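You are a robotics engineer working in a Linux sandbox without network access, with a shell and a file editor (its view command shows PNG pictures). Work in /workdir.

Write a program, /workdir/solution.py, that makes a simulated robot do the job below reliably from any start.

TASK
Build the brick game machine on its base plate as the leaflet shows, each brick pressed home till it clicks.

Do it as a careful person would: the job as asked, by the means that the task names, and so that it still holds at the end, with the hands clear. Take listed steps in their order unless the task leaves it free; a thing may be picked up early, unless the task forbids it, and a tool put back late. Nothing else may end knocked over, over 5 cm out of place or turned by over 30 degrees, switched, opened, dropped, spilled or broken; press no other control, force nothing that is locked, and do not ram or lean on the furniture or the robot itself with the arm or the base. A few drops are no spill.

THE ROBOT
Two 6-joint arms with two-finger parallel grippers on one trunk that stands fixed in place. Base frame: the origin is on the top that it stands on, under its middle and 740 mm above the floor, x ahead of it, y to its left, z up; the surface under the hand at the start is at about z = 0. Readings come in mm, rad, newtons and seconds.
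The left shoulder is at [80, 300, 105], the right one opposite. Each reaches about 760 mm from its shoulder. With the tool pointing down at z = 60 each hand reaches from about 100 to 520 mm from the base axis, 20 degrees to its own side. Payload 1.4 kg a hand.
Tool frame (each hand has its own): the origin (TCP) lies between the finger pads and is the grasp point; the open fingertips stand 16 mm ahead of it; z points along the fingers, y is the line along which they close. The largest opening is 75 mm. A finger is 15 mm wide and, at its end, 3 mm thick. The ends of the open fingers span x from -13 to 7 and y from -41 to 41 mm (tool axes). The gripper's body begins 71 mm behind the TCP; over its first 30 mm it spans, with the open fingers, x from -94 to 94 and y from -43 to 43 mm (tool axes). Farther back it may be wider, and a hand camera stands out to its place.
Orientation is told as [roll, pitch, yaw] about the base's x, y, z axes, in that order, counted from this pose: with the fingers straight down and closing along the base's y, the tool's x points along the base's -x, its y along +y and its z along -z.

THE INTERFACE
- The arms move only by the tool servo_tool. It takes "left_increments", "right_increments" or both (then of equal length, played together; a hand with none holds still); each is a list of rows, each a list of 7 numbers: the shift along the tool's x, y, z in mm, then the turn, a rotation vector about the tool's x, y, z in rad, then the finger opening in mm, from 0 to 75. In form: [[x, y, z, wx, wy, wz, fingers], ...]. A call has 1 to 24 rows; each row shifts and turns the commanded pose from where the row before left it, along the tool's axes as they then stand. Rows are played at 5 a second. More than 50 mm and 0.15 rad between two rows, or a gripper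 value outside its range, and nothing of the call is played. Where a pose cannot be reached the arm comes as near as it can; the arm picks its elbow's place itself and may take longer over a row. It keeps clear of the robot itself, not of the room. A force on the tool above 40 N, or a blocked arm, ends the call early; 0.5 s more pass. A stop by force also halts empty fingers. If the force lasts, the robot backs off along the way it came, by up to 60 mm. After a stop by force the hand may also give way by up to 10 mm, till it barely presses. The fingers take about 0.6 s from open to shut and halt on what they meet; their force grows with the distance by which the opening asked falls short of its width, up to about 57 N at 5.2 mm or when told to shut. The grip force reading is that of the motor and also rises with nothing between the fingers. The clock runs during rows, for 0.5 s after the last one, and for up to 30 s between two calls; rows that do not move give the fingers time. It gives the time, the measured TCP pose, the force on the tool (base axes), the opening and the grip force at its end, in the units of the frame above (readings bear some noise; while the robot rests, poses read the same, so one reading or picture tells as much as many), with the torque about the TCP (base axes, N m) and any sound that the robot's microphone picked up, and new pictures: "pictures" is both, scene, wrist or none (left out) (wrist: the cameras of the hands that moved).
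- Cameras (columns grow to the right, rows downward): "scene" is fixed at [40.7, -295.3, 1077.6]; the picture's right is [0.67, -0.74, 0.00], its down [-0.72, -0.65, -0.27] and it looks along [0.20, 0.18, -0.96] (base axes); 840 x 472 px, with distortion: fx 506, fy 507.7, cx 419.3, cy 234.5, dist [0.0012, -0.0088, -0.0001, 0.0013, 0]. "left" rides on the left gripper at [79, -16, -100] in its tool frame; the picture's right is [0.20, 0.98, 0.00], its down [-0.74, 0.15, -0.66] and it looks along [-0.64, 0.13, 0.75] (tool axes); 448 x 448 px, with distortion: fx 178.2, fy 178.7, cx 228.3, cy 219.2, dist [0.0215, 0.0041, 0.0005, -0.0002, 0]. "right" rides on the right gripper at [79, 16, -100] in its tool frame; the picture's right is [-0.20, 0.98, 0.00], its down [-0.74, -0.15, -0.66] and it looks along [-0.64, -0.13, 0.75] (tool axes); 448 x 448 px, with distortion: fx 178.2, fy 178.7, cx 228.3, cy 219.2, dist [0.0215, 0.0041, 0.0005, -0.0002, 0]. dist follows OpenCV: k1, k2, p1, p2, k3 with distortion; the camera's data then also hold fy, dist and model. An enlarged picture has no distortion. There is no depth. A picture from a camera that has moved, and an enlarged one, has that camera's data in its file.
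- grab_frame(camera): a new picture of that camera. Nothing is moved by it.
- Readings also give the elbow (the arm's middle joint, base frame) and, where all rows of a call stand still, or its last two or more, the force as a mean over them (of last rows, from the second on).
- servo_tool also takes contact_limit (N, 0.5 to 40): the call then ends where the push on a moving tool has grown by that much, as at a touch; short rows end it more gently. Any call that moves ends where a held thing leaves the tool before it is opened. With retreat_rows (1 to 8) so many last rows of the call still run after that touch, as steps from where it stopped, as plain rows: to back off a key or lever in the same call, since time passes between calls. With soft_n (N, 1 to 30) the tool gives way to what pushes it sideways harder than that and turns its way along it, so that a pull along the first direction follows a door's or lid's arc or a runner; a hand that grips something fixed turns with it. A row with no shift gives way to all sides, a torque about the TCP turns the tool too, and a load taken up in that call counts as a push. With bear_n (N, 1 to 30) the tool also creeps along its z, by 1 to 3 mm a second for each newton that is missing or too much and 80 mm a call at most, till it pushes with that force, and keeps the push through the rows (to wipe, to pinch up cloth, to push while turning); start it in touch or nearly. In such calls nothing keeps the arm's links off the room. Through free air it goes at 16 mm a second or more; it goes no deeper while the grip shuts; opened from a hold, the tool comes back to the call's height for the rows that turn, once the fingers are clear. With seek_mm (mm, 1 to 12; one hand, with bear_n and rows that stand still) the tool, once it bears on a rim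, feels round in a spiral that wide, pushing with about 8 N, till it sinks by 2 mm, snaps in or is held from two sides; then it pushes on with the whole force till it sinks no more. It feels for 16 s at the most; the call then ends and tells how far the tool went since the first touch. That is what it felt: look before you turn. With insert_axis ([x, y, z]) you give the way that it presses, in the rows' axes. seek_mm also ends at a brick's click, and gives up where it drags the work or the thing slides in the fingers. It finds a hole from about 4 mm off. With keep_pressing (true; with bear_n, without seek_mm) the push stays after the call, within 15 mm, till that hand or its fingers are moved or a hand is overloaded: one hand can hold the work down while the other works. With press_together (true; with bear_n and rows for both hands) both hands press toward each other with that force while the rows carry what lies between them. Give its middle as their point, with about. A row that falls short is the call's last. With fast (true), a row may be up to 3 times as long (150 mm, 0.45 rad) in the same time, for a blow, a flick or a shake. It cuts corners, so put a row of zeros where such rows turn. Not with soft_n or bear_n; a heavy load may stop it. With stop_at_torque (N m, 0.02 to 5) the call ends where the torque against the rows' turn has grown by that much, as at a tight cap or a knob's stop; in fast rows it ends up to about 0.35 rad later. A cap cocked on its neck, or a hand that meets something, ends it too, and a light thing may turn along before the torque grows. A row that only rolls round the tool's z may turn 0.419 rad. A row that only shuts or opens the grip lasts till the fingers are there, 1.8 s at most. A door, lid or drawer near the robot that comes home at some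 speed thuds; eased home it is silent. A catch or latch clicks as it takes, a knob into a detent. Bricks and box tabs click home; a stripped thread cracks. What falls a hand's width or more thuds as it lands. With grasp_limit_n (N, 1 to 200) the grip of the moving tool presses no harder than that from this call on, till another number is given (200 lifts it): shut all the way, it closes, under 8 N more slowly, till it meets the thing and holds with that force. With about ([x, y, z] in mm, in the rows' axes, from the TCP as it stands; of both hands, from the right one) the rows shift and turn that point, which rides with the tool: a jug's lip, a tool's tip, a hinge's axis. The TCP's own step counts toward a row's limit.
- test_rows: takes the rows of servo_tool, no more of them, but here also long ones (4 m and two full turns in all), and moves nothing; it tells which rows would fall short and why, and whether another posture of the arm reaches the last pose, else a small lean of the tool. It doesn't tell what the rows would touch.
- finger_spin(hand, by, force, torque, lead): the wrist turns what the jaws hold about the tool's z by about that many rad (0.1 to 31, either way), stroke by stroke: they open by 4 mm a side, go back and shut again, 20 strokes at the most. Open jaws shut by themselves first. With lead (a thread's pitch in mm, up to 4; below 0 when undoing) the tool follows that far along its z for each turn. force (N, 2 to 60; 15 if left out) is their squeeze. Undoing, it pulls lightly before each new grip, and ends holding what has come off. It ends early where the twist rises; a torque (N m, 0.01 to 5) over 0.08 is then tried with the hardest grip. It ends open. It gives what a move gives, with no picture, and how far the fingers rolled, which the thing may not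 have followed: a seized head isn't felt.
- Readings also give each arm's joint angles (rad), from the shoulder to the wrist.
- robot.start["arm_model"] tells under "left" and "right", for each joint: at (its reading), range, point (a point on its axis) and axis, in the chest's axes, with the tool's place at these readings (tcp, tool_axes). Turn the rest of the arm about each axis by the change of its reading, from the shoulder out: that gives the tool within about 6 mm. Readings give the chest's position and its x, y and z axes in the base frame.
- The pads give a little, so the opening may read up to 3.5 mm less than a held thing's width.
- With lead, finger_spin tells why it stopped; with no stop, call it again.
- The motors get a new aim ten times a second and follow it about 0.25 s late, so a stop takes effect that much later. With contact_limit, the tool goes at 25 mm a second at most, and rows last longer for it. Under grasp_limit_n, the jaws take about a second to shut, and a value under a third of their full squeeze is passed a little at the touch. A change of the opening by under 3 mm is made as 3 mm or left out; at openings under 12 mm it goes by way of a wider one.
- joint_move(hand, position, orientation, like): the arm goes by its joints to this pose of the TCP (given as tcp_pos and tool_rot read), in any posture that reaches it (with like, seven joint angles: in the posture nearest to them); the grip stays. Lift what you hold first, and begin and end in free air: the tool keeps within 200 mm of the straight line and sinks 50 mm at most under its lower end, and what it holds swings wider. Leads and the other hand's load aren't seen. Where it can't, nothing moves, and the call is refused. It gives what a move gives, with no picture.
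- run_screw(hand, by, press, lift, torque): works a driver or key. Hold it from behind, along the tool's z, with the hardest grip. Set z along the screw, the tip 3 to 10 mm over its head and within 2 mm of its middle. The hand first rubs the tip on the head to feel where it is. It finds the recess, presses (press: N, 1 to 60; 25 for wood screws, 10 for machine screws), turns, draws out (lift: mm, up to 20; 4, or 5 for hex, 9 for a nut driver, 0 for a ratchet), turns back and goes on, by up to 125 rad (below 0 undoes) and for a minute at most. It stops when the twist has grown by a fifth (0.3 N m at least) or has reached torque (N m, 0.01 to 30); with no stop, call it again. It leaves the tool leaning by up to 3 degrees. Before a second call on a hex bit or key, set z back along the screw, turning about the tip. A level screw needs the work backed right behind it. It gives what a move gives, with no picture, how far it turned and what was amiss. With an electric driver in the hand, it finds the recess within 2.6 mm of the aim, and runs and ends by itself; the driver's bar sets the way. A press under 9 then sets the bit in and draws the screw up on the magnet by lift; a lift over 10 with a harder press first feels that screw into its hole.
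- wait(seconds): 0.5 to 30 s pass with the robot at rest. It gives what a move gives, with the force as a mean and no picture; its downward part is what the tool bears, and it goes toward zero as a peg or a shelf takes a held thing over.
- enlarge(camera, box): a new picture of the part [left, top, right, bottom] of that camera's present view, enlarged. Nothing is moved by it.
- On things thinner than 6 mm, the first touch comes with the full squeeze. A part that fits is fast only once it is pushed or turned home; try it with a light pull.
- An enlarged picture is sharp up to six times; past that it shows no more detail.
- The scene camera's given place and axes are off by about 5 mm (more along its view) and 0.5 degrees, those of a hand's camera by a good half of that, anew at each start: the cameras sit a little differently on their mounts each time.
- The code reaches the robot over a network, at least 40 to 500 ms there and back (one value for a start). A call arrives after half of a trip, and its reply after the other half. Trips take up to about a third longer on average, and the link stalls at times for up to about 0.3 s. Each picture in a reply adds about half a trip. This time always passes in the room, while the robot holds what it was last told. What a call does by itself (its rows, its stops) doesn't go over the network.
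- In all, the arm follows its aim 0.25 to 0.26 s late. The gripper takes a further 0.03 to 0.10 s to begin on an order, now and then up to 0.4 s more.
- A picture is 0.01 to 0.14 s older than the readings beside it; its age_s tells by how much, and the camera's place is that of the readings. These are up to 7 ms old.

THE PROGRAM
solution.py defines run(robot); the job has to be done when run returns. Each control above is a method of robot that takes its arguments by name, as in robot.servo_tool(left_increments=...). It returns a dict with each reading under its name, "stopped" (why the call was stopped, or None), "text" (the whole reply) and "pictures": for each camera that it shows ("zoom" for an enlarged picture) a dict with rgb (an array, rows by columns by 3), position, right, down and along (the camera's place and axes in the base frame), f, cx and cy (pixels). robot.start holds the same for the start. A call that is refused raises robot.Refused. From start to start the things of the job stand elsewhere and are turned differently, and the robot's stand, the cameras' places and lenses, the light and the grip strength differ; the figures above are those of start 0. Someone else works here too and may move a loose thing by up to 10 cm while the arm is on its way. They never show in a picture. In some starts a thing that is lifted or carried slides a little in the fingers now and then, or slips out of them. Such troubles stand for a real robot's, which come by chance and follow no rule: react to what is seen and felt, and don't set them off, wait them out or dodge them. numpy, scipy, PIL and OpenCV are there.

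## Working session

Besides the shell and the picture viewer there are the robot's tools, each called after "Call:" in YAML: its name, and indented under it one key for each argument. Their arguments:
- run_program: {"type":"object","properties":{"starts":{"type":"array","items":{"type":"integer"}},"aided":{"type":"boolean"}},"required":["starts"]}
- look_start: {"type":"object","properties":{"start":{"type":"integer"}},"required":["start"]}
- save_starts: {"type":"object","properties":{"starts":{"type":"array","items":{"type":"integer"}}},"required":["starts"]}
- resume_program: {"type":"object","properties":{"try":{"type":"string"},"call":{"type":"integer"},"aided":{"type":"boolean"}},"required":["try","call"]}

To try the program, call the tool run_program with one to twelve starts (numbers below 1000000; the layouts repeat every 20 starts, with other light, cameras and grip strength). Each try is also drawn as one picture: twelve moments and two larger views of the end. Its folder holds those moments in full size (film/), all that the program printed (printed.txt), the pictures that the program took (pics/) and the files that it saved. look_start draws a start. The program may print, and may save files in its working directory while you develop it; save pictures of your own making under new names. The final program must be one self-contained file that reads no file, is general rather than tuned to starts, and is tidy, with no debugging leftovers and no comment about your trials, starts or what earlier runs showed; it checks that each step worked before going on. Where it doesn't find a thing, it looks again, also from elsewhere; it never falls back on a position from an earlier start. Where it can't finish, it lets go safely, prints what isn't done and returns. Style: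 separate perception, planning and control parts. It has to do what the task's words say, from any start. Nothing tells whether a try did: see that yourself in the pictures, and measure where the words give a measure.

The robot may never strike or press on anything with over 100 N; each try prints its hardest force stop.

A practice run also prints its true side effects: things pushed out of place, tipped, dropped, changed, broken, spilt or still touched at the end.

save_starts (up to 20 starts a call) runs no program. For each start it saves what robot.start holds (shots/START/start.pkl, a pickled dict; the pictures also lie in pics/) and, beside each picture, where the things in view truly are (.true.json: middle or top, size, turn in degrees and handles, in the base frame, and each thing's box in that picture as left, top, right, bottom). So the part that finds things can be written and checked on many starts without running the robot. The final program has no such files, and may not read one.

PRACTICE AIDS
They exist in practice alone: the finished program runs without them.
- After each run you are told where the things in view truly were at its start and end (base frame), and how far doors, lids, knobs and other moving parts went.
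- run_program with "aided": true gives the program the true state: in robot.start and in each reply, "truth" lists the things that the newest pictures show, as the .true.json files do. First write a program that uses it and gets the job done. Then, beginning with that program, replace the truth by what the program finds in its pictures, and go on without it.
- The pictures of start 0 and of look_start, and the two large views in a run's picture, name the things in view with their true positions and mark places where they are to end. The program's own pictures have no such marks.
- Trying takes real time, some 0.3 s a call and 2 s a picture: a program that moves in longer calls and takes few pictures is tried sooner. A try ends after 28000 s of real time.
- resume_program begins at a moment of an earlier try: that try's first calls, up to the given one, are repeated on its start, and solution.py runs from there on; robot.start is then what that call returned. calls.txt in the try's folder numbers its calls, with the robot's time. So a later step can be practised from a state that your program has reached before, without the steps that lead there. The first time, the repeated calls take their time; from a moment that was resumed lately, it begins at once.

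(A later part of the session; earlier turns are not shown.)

View /workdir/tmp/a.png

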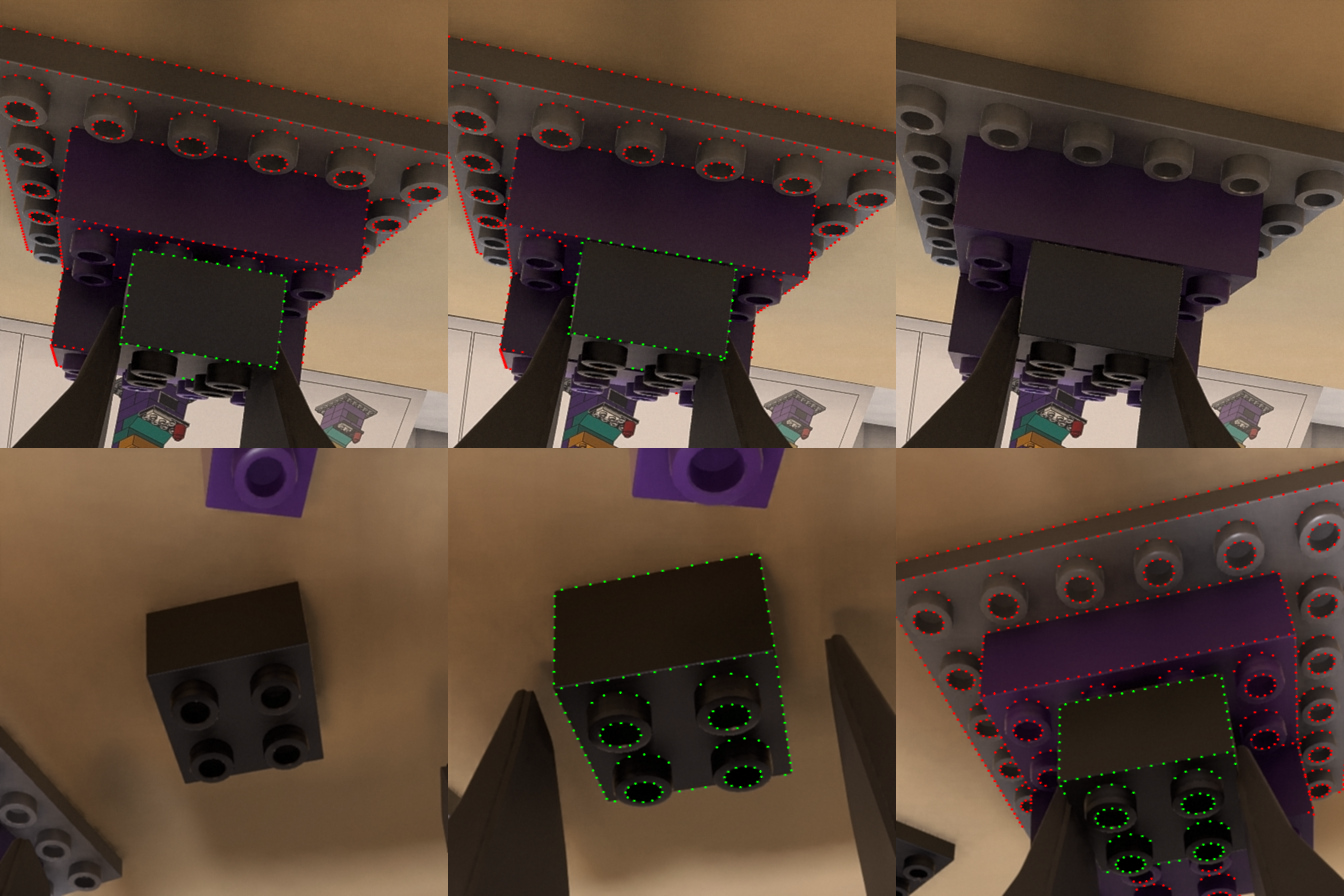

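```bash
cd /workdir && wc -l src/*.py && cat src/00_head.py src/10_geometry.py src/15_arm_model.py src/20_kit.py
```

```text
    16 src/00_head.py
   102 src/10_geometry.py
   122 src/15_arm_model.py
    95 src/20_kit.py
   298 src/30_edges.py
   145 src/33_world.py
   177 src/35_find.py
    68 src/36_calibrate.py
    34 src/37_track.py
   225 src/50_space.py
   226 src/55_grasps.py
   207 src/60_arm.py
   133 src/65_station.py
   119 src/70_handling.py
   147 src/75_seating.py
   116 src/80_job.py
  2230 total
"""Builds the brick game machine of the leaflet on its base plate.

Lengths are in mm, angles in rad, forces in N. A pose is a 4 x 4 matrix; a
twist is a shift followed by a rotation vector, both in the axes of the pose
that it changes.
"""
import collections
import functools
import itertools
from dataclasses import dataclass, field

import cv2
import numpy as np
from scipy.optimize import least_squares
from scipy.spatial import ConvexHull
from scipy.spatial.transform import Rotation


# =============================================================================
# Geometry
# =============================================================================

X, Y, Z = np.eye(3)
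ORIGIN = np.zeros(3)


def rot(vector):
    return cv2.Rodrigues(np.asarray(vector, float))[0]


def rotvec(matrix):
    return Rotation.from_matrix(matrix).as_rotvec()


def pose(rotation=None, position=ORIGIN):
    result = np.eye(4)
    if rotation is not None:
        result[:3, :3] = rotation
    result[:3, 3] = position
    return result


def shift(vector):
    return pose(None, vector)


def turn(vector):
    return pose(rot(vector))


def inverse(frame):
    return pose(frame[:3, :3].T, -frame[:3, :3].T @ frame[:3, 3])


def apply(frame, points):
    return np.asarray(points) @ frame[:3, :3].T + frame[:3, 3]


def twisted(frame, twist):
    return frame @ pose(rot(twist[3:]), twist[:3])


def twist_between(start, end):
    step = inverse(start) @ end
    return np.r_[step[:3, 3], rotvec(step[:3, :3])]


def norm(vectors):
    return np.linalg.norm(vectors, axis=-1)


def unit(vectors):
    return vectors / np.maximum(norm(vectors), 1e-9)[..., None]


def wrap(angle, period=2 * np.pi):
    return (angle + period / 2) % period - period / 2


def heading(frame):
    return np.arctan2(frame[1, 0], frame[0, 0])


def ring(count):
    angles = (np.arange(count) + 0.5) * 2 * np.pi / count
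    return np.c_[np.cos(angles), np.sin(angles), np.zeros(count)]


def box(low, high):
    return np.array(list(itertools.product(*zip(low, high))), float)


class Solid:
    """A convex body, given by its corners and the planes of its faces."""

    def __init__(self, corners, planes=None):
        self.corners = np.asarray(corners, float)
        if planes is None:
            planes = np.unique(ConvexHull(self.corners).equations.round(6) + 0.0, axis=0)
        self.planes = planes

    def moved(self, frame):
        normals = self.planes[:, :3] @ frame[:3, :3].T
        return Solid(apply(frame, self.corners), np.c_[normals, self.planes[:, 3] - normals @ frame[:3, 3]])

    def distance(self, points):
        """How far the points lie outside of the farthest face plane."""
        return (points @ self.planes[:, :3].T + self.planes[:, 3]).max(-1)

    def blocks(self, points, eye, margin):
        """Whether the body, grown by the margin, lies between the points and the eye."""
        height = points @ self.planes[:, :3].T + self.planes[:, 3] - margin
        slope = (eye - points) @ self.planes[:, :3].T
        slope[np.abs(slope) < 1e-9] = 1e-9
        crossing = -height / slope
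        enter = np.where(slope < 0, crossing, 0).max(1)
        leave = np.where(slope > 0, crossing, 1).min(1)
        return np.maximum(enter, 0) < np.minimum(leave, 1)


# =============================================================================
# Models of the arms and grippers
# =============================================================================

HANDS = {"left": 1, "right": -1}
MOVING_JOINTS = [0, 1, 3, 4, 5, 6]
JOINT_STIFFNESS = np.array([80, 80, 80, 10, 10, 10]) * 1e3
TOOL_DOWN = np.diag([-1.0, 1.0, -1.0])
FULL_OPENING = 75.0
TIP = 16.0
FINGER_SECTIONS = [(TIP, -5.5, 2.4), (-7.0, -23.3, 6.8), (-42.0, -58.0, 23.0), (-52.0, -95.0, 28.0)]


class Chain:
    """Kinematics of one arm: a turning base, three pitch joints, a sideways wrist joint and a roll."""

    def __init__(self, model, chest, side):
        at = np.array(model["at"])[MOVING_JOINTS]
        base, shoulder, elbow, wrist, hinge, roll = np.array(model["point"])[MOVING_JOINTS] + chest
        hinge_axis = unit(np.array(model["axis"][MOVING_JOINTS[4]]))
        crossing = hinge + hinge_axis * ((roll - hinge) @ hinge_axis)
        self.mirror = -side
        self.limits = np.array(model["range"])[MOVING_JOINTS]
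        self.base = np.r_[base[:2], shoulder[2]]
        self.shoulder = norm(shoulder - self.base)
        self.upper_arm, self.forearm, self.wrist = norm(elbow - shoulder), norm(wrist - elbow), norm(crossing - wrist)
        self.crook = np.arccos((wrist - elbow)[2] / self.forearm) - at[1] - at[2]
        self.tool = np.array(model["tool_axes"]) @ (np.array(model["tcp"]) + chest - crossing)

    def skeleton(self, q):
        """A point on each joint's axis, the axes, and the tool's pose."""
        facing = rot(Z * self.mirror * q[0])
        ahead, across = facing[:, 0], facing[:, 1]
        points = [self.base, self.base + ahead * self.shoulder]
        for length, angle in ((self.upper_arm, q[1]), (self.forearm, q[1] + q[2] + self.crook),
                              (self.wrist, q[1] + q[2] + q[3])):
            points.append(points[-1] + length * (ahead * np.sin(angle) + Z * np.cos(angle)))
        wrist = facing @ rot(Y * (q[1] + q[2] + q[3]))
        tool = wrist @ rot(X * self.mirror * (q[4] - np.pi / 2)) @ rot(Z * self.mirror * q[5])
        axes = [Z * self.mirror, across, across, across, wrist[:, 0] * self.mirror, tool[:, 2] * self.mirror]
        return np.array(points + points[-1:]), np.array(axes), pose(tool, points[-1] + tool @ self.tool)

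    def forward(self, q):
        return self.skeleton(q)[2]

    def jacobian(self, q, point=ORIGIN):
        """How a point of the tool frame moves and turns with the joints, in base axes."""
        points, axes, tool = self.skeleton(q)
        return np.c_[np.cross(axes, apply(tool, point) - points), axes].T

    def solve(self, tool):
        """Joint angles for a tool pose with the elbow up, or None if it is too far or too near."""
        x, y, z = apply(tool, -self.tool) - self.base
        bearing = np.arctan2(y, x)
        local = rot(-Z * bearing) @ tool[:3, :3]
        sideways = np.arcsin(np.clip(-local[1, 2], -1, 1))
        pitch = np.arctan2(local[0, 2], local[2, 2]) % (2 * np.pi)
        roll = heading(rot(-X * sideways) @ rot(-Y * pitch) @ local)
        out = np.hypot(x, y) - self.shoulder - self.wrist * np.sin(pitch)
        up = z - self.wrist * np.cos(pitch)
        cosine = (out ** 2 + up ** 2 - self.upper_arm ** 2 - self.forearm ** 2) / (2 * self.upper_arm * self.forearm)
        if abs(cosine) > 1:
            return None
        bend = np.arccos(cosine)
        lean = np.arctan2(out, up) - np.arctan2(self.forearm * np.sin(bend), self.upper_arm + self.forearm * cosine)
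        elbow = bend - self.crook
        return np.array([self.mirror * bearing, lean, elbow, pitch - lean - elbow,
                         np.pi / 2 + self.mirror * sideways, self.mirror * roll])

    def slack(self, q):
        """Angle left to the nearest joint limit; a nearly straight elbow counts as one."""
        if q is None:
            return -1.0
        return min((q - self.limits[:, 0]).min(), (self.limits[:, 1] - q).min(), q[2] + self.crook - 0.3)


def tool_pose(position, yaw=0.0, pitch=0.0, roll=0.0):
    return pose(rot(Z * yaw) @ rot(Y * pitch) @ rot(X * roll) @ TOOL_DOWN, position)


def finger_solids(opening, sections=3):
    """Both fingers in the tool frame, section by section from the tips."""
    return [Solid([(x, side * (opening / 2 + y), z) for z, back, thickness in FINGER_SECTIONS[k:k + 2]
                   for x in (back, 6.5) for y in (0, thickness)])
            for k in range(sections) for side in (-1, 1)]


class Calibration:
    """Where tool and hand camera truly are, given the motors' angles and the way each last pushed."""

    GEAR_PLAY = np.array([2.4, 0.8, 0.6, 2.0, 1.7, 1.2]) * 1e-3
    SAG_PER_MM = np.array([0, 8, 10, 0, 0, 0]) * 1e-3 / 300
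    USUAL_ERROR = np.array([4.5, 5.0, 3.0, 0.025, 0.04, 0.045])
    HAND_CENTRE = np.array([-44.0, 0, -130.0])

    def __init__(self, chain, mount):
        self.chain = chain
        middle = chain.solve(tool_pose(chain.base + [290, 0, -25]))
        self._usual_offsets = np.linalg.solve(chain.jacobian(middle), np.diag(self.USUAL_ERROR))
        self.set_mount(mount)

    def set_mount(self, mount):
        self._measured_mount = mount
        self.adjust(np.zeros(12))

    def adjust(self, values):
        """Takes the tool's error amid the workspace, then a turn and a shift of the camera, in usual sizes."""
        self.offsets = self._usual_offsets @ values[:6]
        self.mount = (shift(TIP * Z + values[9:] * 0.7) @ turn(values[6:9] * 0.004) @ shift(-TIP * Z)
                      @ self._measured_mount)

    def deviation(self, q):
        return self.offsets - self.SAG_PER_MM * self.chain.jacobian(q, self.HAND_CENTRE)[2]

    def tool(self, q, push=0.0):
        return self.chain.forward(q + self.deviation(q) - self.GEAR_PLAY * push)

    def solve(self, tool):
        q = self.chain.solve(tool)
        return None if q is None else q - self.deviation(q)


# =============================================================================
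# The kit and the leaflet
# =============================================================================

PITCH = 16.0
BRICK_HEIGHT = 19.2
PLATE_HEIGHT = 6.4
SLOPE_LIP = 3.2
SIDE_PLAY = 0.3
STUD_HEIGHT = 4.1
STUD_RADIUS = 4.7
HOLE_RADIUS = 2.95
BOARD_HEIGHT = 9.0
BOARD_SIZE = np.array([300.0, 800.0])


class Kind:
    """A sort of piece. Its frame lies in the middle of its foot, x along it and z up."""

    def __init__(self, name, colour, length, width, height, form="box"):
        self.name, self.colour, self.height, self.form = name, colour, height, form
        self.look = colour, length, width, form
        self.half = np.array([length, width]) * PITCH / 2 - SIDE_PLAY
        a, b = self.half
        corners = box([-a, -b, 0], [a, b, height])
        self.studs = np.array([[(i - (length - 1) / 2) * PITCH, (j - (width - 1) / 2) * PITCH, height]
                               for i in range(length) for j in range(width)])
        self.symmetry = 4 if length == width else 2
        if form == "slope":
            profile = [(-b, 0), (-b, SLOPE_LIP), (0, height), (b, height), (b, 0)]
            corners = [(x, y, z) for x in (-a, a) for y, z in profile]
            self.studs = self.studs[self.studs[:, 1] > 0]
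            self.symmetry = 1
        elif form == "round":
            corners = np.r_[ring(24) * a, ring(24) * a + height * Z]
            self.symmetry = 24
        self.solid = Solid(corners)
        self.centre = height / 2 * Z
        stud_tops = self.studs[:, None] + ring(8) * (STUD_RADIUS - 0.5) + STUD_HEIGHT * Z
        self.extremes = np.r_[self.solid.corners, stud_tops.reshape(-1, 3)]


BASE_PLATE = Kind("grey base plate", "grey", 6, 6, PLATE_HEIGHT)
PURPLE_2X4 = Kind("purple 2x4 brick", "purple", 4, 2, BRICK_HEIGHT)
PURPLE_1X4 = Kind("purple 1x4 brick", "purple", 4, 1, BRICK_HEIGHT)
PURPLE_1X2 = Kind("purple 1x2 brick", "purple", 2, 1, BRICK_HEIGHT)
PURPLE_PLATE = Kind("purple 2x4 plate", "purple", 4, 2, PLATE_HEIGHT)
BLACK_2X2 = Kind("black 2x2 brick", "black", 2, 2, BRICK_HEIGHT)
BLACK_PLATE = Kind("black 2x4 plate", "black", 4, 2, PLATE_HEIGHT)
TEAL_2X4 = Kind("teal 2x4 brick", "teal", 4, 2, BRICK_HEIGHT)
TEAL_SLOPE = Kind("teal sloped brick", "teal", 4, 2, BRICK_HEIGHT, "slope")
YELLOW_2X4 = Kind("yellow 2x4 brick", "yellow", 4, 2, BRICK_HEIGHT)
WHITE_PLATE = Kind("white 1x2 plate", "white", 2, 1, PLATE_HEIGHT)
RED_ROUND = Kind("red round brick", "red", 1, 1, BRICK_HEIGHT, "round")


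@dataclass(eq=False)
class Part:
    """A piece at its place in the frame of the base plate."""
    kind: Kind
    frame: np.ndarray
    step: int = 0


def leaflet_part(step, kind, columns, rows, bricks_below, plates_below=0):
    """Columns count 0 to 5 from the left, rows 0 to 5 from the machine's front."""
    position = [(np.mean(columns) - 2.5) * PITCH, (np.mean(rows) - 2.5) * PITCH,
                bricks_below * BRICK_HEIGHT + (1 + plates_below) * PLATE_HEIGHT]
    runs_backward = np.ptp(rows) > np.ptp(columns)
    return Part(kind, pose(rot(Z * np.pi / 2 * runs_backward), position), step)


LEAFLET = [
    Part(BASE_PLATE, pose(), 1),
    leaflet_part(2, PURPLE_2X4, (1, 4), (1, 2), 0),
    leaflet_part(2, PURPLE_2X4, (1, 4), (3, 4), 0),
    leaflet_part(3, PURPLE_2X4, (1, 4), (3, 4), 1),
    leaflet_part(3, BLACK_2X2, (2, 3), (1, 2), 1),
    leaflet_part(4, PURPLE_1X2, (1, 1), (1, 2), 1),
    leaflet_part(4, PURPLE_1X2, (4, 4), (1, 2), 1),
    leaflet_part(5, PURPLE_2X4, (1, 2), (1, 4), 2),
    leaflet_part(5, PURPLE_2X4, (3, 4), (1, 4), 2),
    leaflet_part(6, TEAL_SLOPE, (1, 4), (2, 3), 3),
    leaflet_part(6, PURPLE_1X4, (1, 4), (4, 4), 3),
    leaflet_part(7, BLACK_PLATE, (1, 4), (0, 1), 3),
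    leaflet_part(8, WHITE_PLATE, (3, 4), (0, 0), 3, 1),
    leaflet_part(8, RED_ROUND, (1, 1), (0, 0), 3, 1),
    leaflet_part(9, TEAL_2X4, (1, 4), (3, 4), 4),
    leaflet_part(10, YELLOW_2X4, (1, 4), (2, 3), 5),
    leaflet_part(10, PURPLE_1X4, (1, 4), (4, 4), 5),
    leaflet_part(11, PURPLE_PLATE, (1, 4), (3, 4), 6),
]
KIT = collections.Counter(part.kind for part in LEAFLET[1:])
```

```bash
cd /workdir && cat src/30_edges.py src/33_world.py
```

```text
# =============================================================================
# Perception: fitting brick models to the edges in a picture
# =============================================================================

EDGE, SMOOTH, RIM, STUD_FOOT = range(4)
DIRECTIONS = 16


def camera_frame(data):
    return pose(rot(rotvec(np.array([data["right"], data["down"], data["along"]]).T)), data["position"])


class Picture:
    """An enlarged picture with its camera's pose and the solids, in the camera's axes, that screen its view."""

    def __init__(self, data, frame, screens=()):
        self.frame, self.screens = frame, list(screens)
        self.rgb = np.ascontiguousarray(data["rgb"])
        self.f = data["f"]
        self.centre = np.array([data["cx"], data["cy"]])
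        self.size = np.array(self.rgb.shape[1::-1])
        self.smooth = cv2.GaussianBlur(self.rgb.astype(np.float32), (0, 0), 0.8)
        self.slopes = [cv2.Sobel(self.smooth, -1, *order, scale=1 / 8) for order in ((1, 0), (0, 1))]
        self.grain = max(0.25, float(np.median(norm(self.slopes[0][::3, ::3]))))
        self._edge_maps = {}

    def halved(self):
        cx, cy = (self.centre - 0.5) / 2
        small = cv2.resize(self.rgb, None, fx=0.5, fy=0.5, interpolation=cv2.INTER_AREA)
        return Picture({"rgb": small, "f": self.f / 2, "cx": cx, "cy": cy}, self.frame, self.screens)

    def project(self, points):
        """Pixels of points given in the camera's axes."""
        return points[..., :2] / np.maximum(points[..., 2:], 1.0) * self.f + self.centre

    def rays(self, pixels):
        flat = (np.asarray(pixels, float) - self.centre) / self.f
        return np.concatenate([flat, np.ones_like(flat[..., :1])], -1)

    def on_level(self, pixels, height):
        """Where the rays of the pixels meet a level plane of the base frame."""
        rays = self.rays(pixels) @ self.frame[:3, :3].T
        return self.frame[:3, 3] + rays * (height - self.frame[2, 3]) / np.minimum(rays[..., 2:], -1e-3)

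    def contains(self, pixels, margin=2):
        return ((pixels >= margin) & (pixels <= self.size - 1 - margin)).all(-1)

    def motion(self, frame, points):
        """Pixels of a body's points, and how they change with a twist of the body."""
        seen = apply(frame, points)
        by_shift = np.zeros((len(points), 2, 3))
        by_shift[:, 0, 0] = by_shift[:, 1, 1] = 1
        by_shift[:, :, 2] = -seen[:, :2] / seen[:, 2:]
        by_shift = by_shift @ frame[:3, :3] * (self.f / seen[:, 2])[:, None, None]
        return self.project(seen), np.concatenate([by_shift, np.cross(points[:, None], by_shift)], 2)

    def sureness(self, slope, colour):
        """From 0 to 1: how clearly a slope of colour stands out from grain and shading."""
        level = 2.2 * self.grain + 0.012 * colour.mean(-1)
        return slope ** 2 / (slope ** 2 + level ** 2)

    def edge_maps(self, blur):
        """Nearness of edges: a map for each direction of brightening, then for each line direction."""
        if blur not in self._edge_maps:
            dx, dy = self.slopes
            angle = 0.5 * np.arctan2(2 * (dx * dy).sum(2), (dx * dx - dy * dy).sum(2))
            across = dx * np.cos(angle)[..., None] + dy * np.sin(angle)[..., None]
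            slope = norm(across)
            rows, columns = np.indices(slope.shape, np.float32)
            crest = np.ones(slope.shape, bool)
            for side in (-1, 1):
                crest &= slope >= cv2.remap(slope, columns + side * np.cos(angle), rows + side * np.sin(angle),
                                            cv2.INTER_LINEAR)
            weight = crest * self.sureness(slope, self.smooth) ** 2
            angle = angle + np.float32(np.pi) * (across.sum(2) < 0)
            maps = []
            for index in range(DIRECTIONS):
                agreement = np.clip(1.5 - np.abs(wrap(angle * (DIRECTIONS / 2 / np.pi) - index, DIRECTIONS)), 0, 1)
                maps.append(cv2.GaussianBlur(weight * agreement, (0, 0), blur) * blur * 2.5)
            maps = np.array(maps)
            maps = np.minimum(np.r_[maps, maps[:DIRECTIONS // 2] + maps[DIRECTIONS // 2:]], 1)
            maps[:, [0, -1]] = maps[:, :, [0, -1]] = 0
            self._edge_maps[blur] = maps
        return self._edge_maps[blur]


@dataclass(eq=False)
class View:
    """What a hand camera took, with the arm's state at that time."""
    data: dict
    calibration: Calibration
    q: np.ndarray
    push: np.ndarray
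    opening: float

    @property
    def camera(self):
        return self.calibration.tool(self.q, self.push) @ self.calibration.mount

    def picture(self):
        fingers = [solid.moved(inverse(self.calibration.mount)) for solid in finger_solids(self.opening)]
        return Picture(self.data, self.camera, fingers)


def sample(image, pixels):
    pixels = pixels.astype(np.float32)
    return cv2.remap(image, pixels[..., 0], pixels[..., 1], cv2.INTER_CUBIC, borderMode=cv2.BORDER_REPLICATE)


class Outline:
    """Points along the edges and stud rims of joined bodies; seams within one colour are left out."""

    def __init__(self, solids, colours, studs=np.zeros((0, 3))):
        self.solids = solids
        self.studs = studs[np.min([solid.distance(studs + Z) for solid in solids], 0) > 0]
        rows = []
        for solid, colour in zip(solids, colours):
            rows += self._edges(solid, [other for other, c in zip(solids, colours) if c == colour and other is not solid])
        for stud, outward in itertools.product(self.studs, ring(12)):
            along = np.cross(Z, outward)
            rows.append([*stud + outward * HOLE_RADIUS + STUD_HEIGHT * Z, *along, *Z, *Z, RIM])
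            rows.append([*stud + outward * STUD_RADIUS, *along, *outward, *Z, STUD_FOOT])
        rows = np.array(rows)
        self.points, self.along, self.face_a, self.face_b = np.split(rows[:, :12], 4, 1)
        self.sort = rows[:, 12].astype(int)

    @classmethod
    def of_parts(cls, parts):
        return cls([part.kind.solid.moved(part.frame) for part in parts], [part.kind.colour for part in parts],
                   np.concatenate([apply(part.frame, part.kind.studs) for part in parts]))

    @classmethod
    @functools.cache
    def of_kind(cls, kind):
        return cls.of_parts([Part(kind, pose())])

    @classmethod
    def of_fingertips(cls, opening):
        outline = cls(finger_solids(opening, 1), ["black", "black"])
        outline.sort[:] = SMOOTH
        return outline

    @staticmethod
    def _edges(solid, alike):
        on_face = np.abs(solid.corners @ solid.planes[:, :3].T + solid.planes[:, 3]) < 1e-3
        for i, j in itertools.combinations(range(len(solid.corners)), 2):
            faces = solid.planes[on_face[i] & on_face[j], :3]
            if len(faces) < 2:
                continue
            span = solid.corners[j] - solid.corners[i]
            count = max(1, round(norm(span) / 2.2))
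            points = solid.corners[i] + np.outer((np.arange(count) + 0.5) / count, span)
            for other in alike:
                points = points[other.distance(points) > 0.5]
            for point in points:
                yield [*point, *unit(span), *faces[0], *faces[1], SMOOTH if faces[0] @ faces[1] > 0.9 else EDGE]

    def visible(self, frame, screens=()):
        """Indices of the points in sight; the frame and the screening solids are in the camera's axes."""
        eye = inverse(frame)[:3, 3]
        view = unit(eye - self.points)
        a, b = (view * self.face_a).sum(1), (view * self.face_b).sum(1)
        facing = np.choose(self.sort, [np.maximum(a, b) > 0.04, a * b < 0, a > 0.35, (a > 0.2) & (b > 0.2)])
        index = np.flatnonzero(facing)
        for solid in self.solids:
            index = index[~solid.blocks(self.points[index], eye, -0.05)]
        for solid in screens:
            index = index[~solid.blocks(apply(frame, self.points[index]), ORIGIN, 1.0)]
        offset = self.points[index, None] - self.studs
        ray = view[index, None]
        rise = np.where(np.abs(ray[..., 2]) < 1e-6, 1e-6, ray[..., 2])
        ends = np.sort([-offset[..., 2] / rise, (STUD_HEIGHT - 0.3 - offset[..., 2]) / rise], 0)
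        nearest = -(offset * ray)[..., :2].sum(2) / np.maximum((ray[..., :2] ** 2).sum(2), 1e-9)
        nearest = np.clip(nearest, np.maximum(ends[0], 1.0), ends[1])
        behind_stud = (ends[1] > 1.0) & (norm((offset + nearest[..., None] * ray)[..., :2]) < STUD_RADIUS + 0.15)
        return index[~behind_stud.any(1)]


@dataclass
class Fit:
    frame: np.ndarray        # the body in the camera's axes
    score: float             # share of its outline that lies on edges
    rim_score: float         # the same for the stud rims alone
    information: np.ndarray  # inverse covariance of a twist of the body, from the picture alone
    count: int               # outline points in sight


class Fitter:
    """Finds the pose of an outline in a picture, from a guess with given standard deviations."""

    def __init__(self, picture, outline, screens=()):
        self.picture, self.outline, self.screens = picture, outline, screens

    def _layout(self, frame, index=None):
        """Visible points: indices, pixels, pixel motion and normals (outward at the studs)."""
        if index is None:
            index = self.outline.visible(frame, self.screens)
            index = index[self.picture.contains(self.picture.project(apply(frame, self.outline.points[index])))]
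        pixels, motion = self.picture.motion(frame, self.outline.points[index])
        along = unit(np.einsum("nij,nj->ni", motion[:, :, :3], self.outline.along[index]))
        return index, pixels, motion, along[:, ::-1] * [-1, 1]

    def search(self, frame, covariance, keep=3):
        """The best distinct poses among many drawn around the guess."""
        index, pixels, motion, normals = self._layout(frame)
        if len(index) < 12:
            return [frame]
        random = np.random.default_rng(0)
        chosen = random.permutation(len(index))[:220]
        pixels, motion, normals = pixels[chosen], motion[chosen], normals[chosen]
        layer = np.round(np.arctan2(normals[:, 1], normals[:, 0]) * DIRECTIONS / 2 / np.pi).astype(int) % DIRECTIONS
        layer = np.where(self.outline.sort[index[chosen]] >= RIM, layer, DIRECTIONS + layer % (DIRECTIONS // 2))
        root = np.linalg.cholesky(covariance)
        _, reach, axes = np.linalg.svd((motion @ root).reshape(-1, 6) / np.sqrt(len(pixels)), full_matrices=False)
        root = root @ axes.T
        effect = (motion @ root).astype(np.float32)
        width, height = self.picture.size
        maps = self.picture.edge_maps(2.0).ravel()

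        def merit(draws):
            single = draws.astype(np.float32)
            u = np.clip(single @ effect[:, 0].T + np.float32(pixels[:, 0] + 0.5), 0, width - 1).astype(np.int32)
            v = np.clip(single @ effect[:, 1].T + np.float32(pixels[:, 1] + 0.5), 0, height - 1).astype(np.int32)
            return maps[(layer * height + v) * width + u].mean(1) - 0.004 * (draws ** 2).sum(1)

        count = int(np.clip(np.prod(1 + reach / 1.5) * 6, 300, 12000))
        draws = np.r_[np.zeros((1, 6)), random.normal(size=(count, 6)) * np.where(reach > 2, 1.2, 0.5)]
        merits = merit(draws)
        best = np.argsort(-merits)[:24]
        draws, merits = draws[best], merits[best]
        for step in (3, 2.5, 2, 1.5, 1.2, 1, 0.7, 0.5):
            trials = draws[:, None] + random.normal(size=(len(draws), 24, 6)) * np.minimum(0.6 * step / reach, 0.6)
            trials[:, 0] = draws
            results = merit(trials.reshape(-1, 6)).reshape(len(draws), -1)
            draws, merits = trials[np.arange(len(draws)), results.argmax(1)], results.max(1)
        distinct = []
        for draw in draws[np.argsort(-merits)]:
            if all(norm((draw - other) * reach) > 3 for other in distinct):
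                distinct.append(draw)
        return [twisted(frame, root @ draw) for draw in distinct[:keep]]

    def _crossings(self, index, pixels, normals, reach):
        """Edges that cross the normals: for each its point's number, its offset and its sureness."""
        steps = np.arange(-reach, reach + 0.01, 0.5)
        line = pixels[:, None] + normals[:, None] * steps[:, None]
        dx, dy = (sample(image, line) for image in self.picture.slopes)
        nx, ny = normals.T[..., None, None]
        across = dx * nx + dy * ny
        slope, aslant = norm(across), norm(dx * ny - dy * nx)
        wrong_way = (self.outline.sort[index] >= RIM)[:, None] & (across.sum(2) < 0)
        weight = self.picture.sureness(slope, sample(self.picture.smooth, line)) ** 2 * ~wrong_way
        weight *= np.exp(-(aslant / (0.6 * slope + 1e-6)) ** 2)
        owner, step = np.nonzero((slope[:, 1:-1] > slope[:, :-2]) & (slope[:, 1:-1] >= slope[:, 2:]))
        before, peak, after = (slope[owner, step + k] for k in range(3))
        offset = steps[step + 1] + 0.25 * (after - before) / (2 * peak - before - after)
        return owner, offset, weight[owner, step + 1]

    def refine(self, frame, guess, covariance):
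        stiffness = np.linalg.inv(covariance)
        for widths in ((2.0, 1.6, 1.3, 1.0), (1.0, 0.8, 0.6, 0.6, 0.5, 0.5, 0.5)):
            index, pixels, motion, normals = self._layout(frame)
            if len(index) < 12:
                return Fit(frame, 0.0, 0.0, np.zeros((6, 6)), len(index))
            owner, offset, sureness = self._crossings(index, pixels, normals, round(3 * widths[0]))
            effect = np.einsum("ni,nij->nj", normals, motion)[owner]
            strayed, twist = twist_between(guess, frame), np.zeros(6)
            for width in widths:
                weight = sureness * np.exp(-0.5 * ((offset - effect @ twist) / width) ** 2)
                weight /= np.bincount(owner, weight, len(index))[owner] + 0.2
                information = effect.T @ (effect * weight[:, None]) / width ** 2
                twist = np.linalg.solve(information + stiffness,
                                        effect.T @ (weight * offset) / width ** 2 - stiffness @ strayed)
            frame = twisted(frame, twist)
        match = np.zeros(len(index))
        np.maximum.at(match, owner, np.sqrt(sureness) * np.exp(-0.5 * ((offset - effect @ twist) / 0.7) ** 2))
        rims = self.outline.sort[index] == RIM
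        return Fit(frame, match.mean(), match[rims].mean() if rims.any() else match.mean(), information, len(index))

    def fit(self, guess, covariance, keep=3):
        """Searches in a smaller picture first where the guess may be off by many pixels."""
        scale = self.picture.f / max(guess[2, 3], 1)
        if scale > 2.2 and scale * np.sqrt(covariance[0, 0] + covariance[1, 1]) > 9:
            coarse = Fitter(self.picture.halved, self.outline, self.screens)
            starts = [coarse.refine(start, guess, covariance).frame for start in coarse.search(guess, covariance, keep)]
        else:
            starts = self.search(guess, covariance, keep)
        best = max((self.refine(start, guess, covariance) for start in starts), key=lambda fit: fit.score)
        return self.refine(best.frame, guess, covariance)


def spread(shifts, turns, about=ORIGIN, axes=np.eye(3)):
    """Covariance of a twist from standard deviations of shifts and of turns about a point, along the axes."""
    lever = np.kron(np.eye(2), axes)
    lever[:3, 3:] = np.cross(about, axes.T).T
    return lever @ np.diag(np.r_[np.ones(3) * shifts, np.ones(3) * turns] ** 2) @ lever.T


# =============================================================================
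# What is known of the table
# =============================================================================

def block(frame, low, high):
    """A box as its middle's pose and its half sizes."""
    low, high = np.array(low, float), np.array(high, float)
    return frame @ shift((low + high) / 2), (high - low) / 2


def solids(blocks):
    return [Solid(box(-half, half)).moved(frame) for frame, half in blocks]


@dataclass
class Rest:
    """A way to lie on a level top."""
    frame: np.ndarray  # with the thing's centre at the origin
    height: float      # of the centre
    headings: list     # turns about the vertical in which it looks different
    rarity: float


class Shape:
    """Joined parts: a single piece, or the model as far as it is built."""

    def __init__(self, parts):
        self.parts, self.kind = parts, parts[0].kind
        self.outline = Outline.of_parts(parts)
        self.extremes = np.concatenate([apply(part.frame, part.kind.extremes) for part in parts])
        self.extremes = self.extremes[ConvexHull(self.extremes).vertices]
        self.centre = (self.extremes.min(0) + self.extremes.max(0)) / 2
        self.blocks, self.lumps = [], []
        stud = np.r_[ring(10) * STUD_RADIUS, ring(10) * STUD_RADIUS + STUD_HEIGHT * Z]
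        for part in parts:
            corners, studs, radius = part.kind.solid.corners, part.kind.studs, STUD_RADIUS * (X + Y)
            self.blocks += [block(part.frame, corners.min(0), corners.max(0)),
                            block(part.frame, studs.min(0) - radius, studs.max(0) + radius + STUD_HEIGHT * Z)]
            self.lumps += [apply(part.frame, lump) for lump in (corners, *(studs[:, None] + stud))]
        self.rests = [self._rest(ORIGIN, self.kind.symmetry if len(parts) == 1 else 1, 0)]
        if self.kind is not BASE_PLATE:
            self.rests.append(self._rest(np.pi * X, self.kind.symmetry, 0.12))
        self.all_rests = list(self.rests)
        if self.kind.height == BRICK_HEIGHT:
            sides = [self._rest(np.pi / 2 * side, 1, 0.04) for side in (X, Y, -X, -Y, 1.5 * X)]
            self.rests += sides[:{1: 5, 2: 2}.get(self.kind.symmetry, 1)]
            self.all_rests += sides[:4]

    def _rest(self, tipping, symmetry, rarity):
        frame = turn(tipping) @ shift(-self.centre)
        headings = np.linspace(0, 2 * np.pi / symmetry, {1: 28, 2: 14, 4: 12}.get(symmetry, 1), endpoint=False)
        return Rest(frame, -apply(frame, self.extremes)[:, 2].min(), headings, rarity)


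@functools.cache
def piece_shape(kind):
    return Shape([Part(kind, pose())])


def lookalikes(kind):
    """The shapes of all pieces that have this kind's colour."""
    return [piece_shape(other) for other in KIT if other.colour == kind.colour]


@functools.cache
def model_shape(count):
    return Shape(LEAFLET[:count])


@dataclass(eq=False)
class Thing:
    shape: Shape
    frame: np.ndarray
    score: float = 0.0

    @property
    def kind(self):
        return self.shape.kind

    @property
    def centre(self):
        return apply(self.frame, self.shape.centre)

    @property
    def extremes(self):
        return apply(self.frame, self.shape.extremes)

    @property
    def footprint(self):
        return cv2.convexHull(np.float32(self.extremes[:, :2]))

    @property
    def blocks(self):
        return [(self.frame @ frame, half) for frame, half in self.shape.blocks]

    def coincides(self, other, reach):
        """Whether the two are likely one and the same, or cannot both be there."""
        overlap, _ = cv2.intersectConvexConvex(self.footprint, other.footprint)
        if overlap > 0.4 * min(cv2.contourArea(self.footprint), cv2.contourArea(other.footprint)):
            return True
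        return self.kind.look == other.kind.look and norm((self.centre - other.centre)[:2]) < reach


@dataclass
class Board:
    """The board that the work lies on; its sides run along the table's."""
    low: np.ndarray
    high: np.ndarray

    def inside(self, points):
        """How far within its edges the points lie."""
        return np.minimum(points[..., :2] - self.low, self.high - points[..., :2]).min(-1)

    def height(self, points):
        return BOARD_HEIGHT * (self.inside(points) > 0)

    def before_leaflet(self, point):
        """Below 0 for a point where the leaflet stands."""
        return max(self.high[0] + 25 - point[0], abs(point[1] - (self.low[1] + self.high[1]) / 2) - 330)

    def supports(self, point):
        """Height and lean of what may bear a piece near this point: board, table or the board's edge."""
        depths = np.r_[point[:2] - self.low, self.high - point[:2]]
        options = [(BOARD_HEIGHT, ORIGIN)] * int(depths.min() > -15) + [(0.0, ORIGIN)] * int(depths.min() < 10)
        for depth, axis in zip(depths, (-Y, X, Y, -X)):
            if depth < 15 and depths.min() > -45:
                options += [(0.6 * BOARD_HEIGHT, axis * angle) for angle in (0.2, 0.38)]
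        return options


@dataclass
class World:
    board: Board = None
    model: Thing = None
    pieces: list = field(default_factory=list)

    @property
    def things(self):
        return self.pieces + [self.model] * (self.model is not None)

    def renew(self, pieces):
        """Newly seen pieces take the place of those known there."""
        self.pieces = [old for old in self.pieces if not any(new.coincides(old, 35) for new in pieces)] + pieces
```

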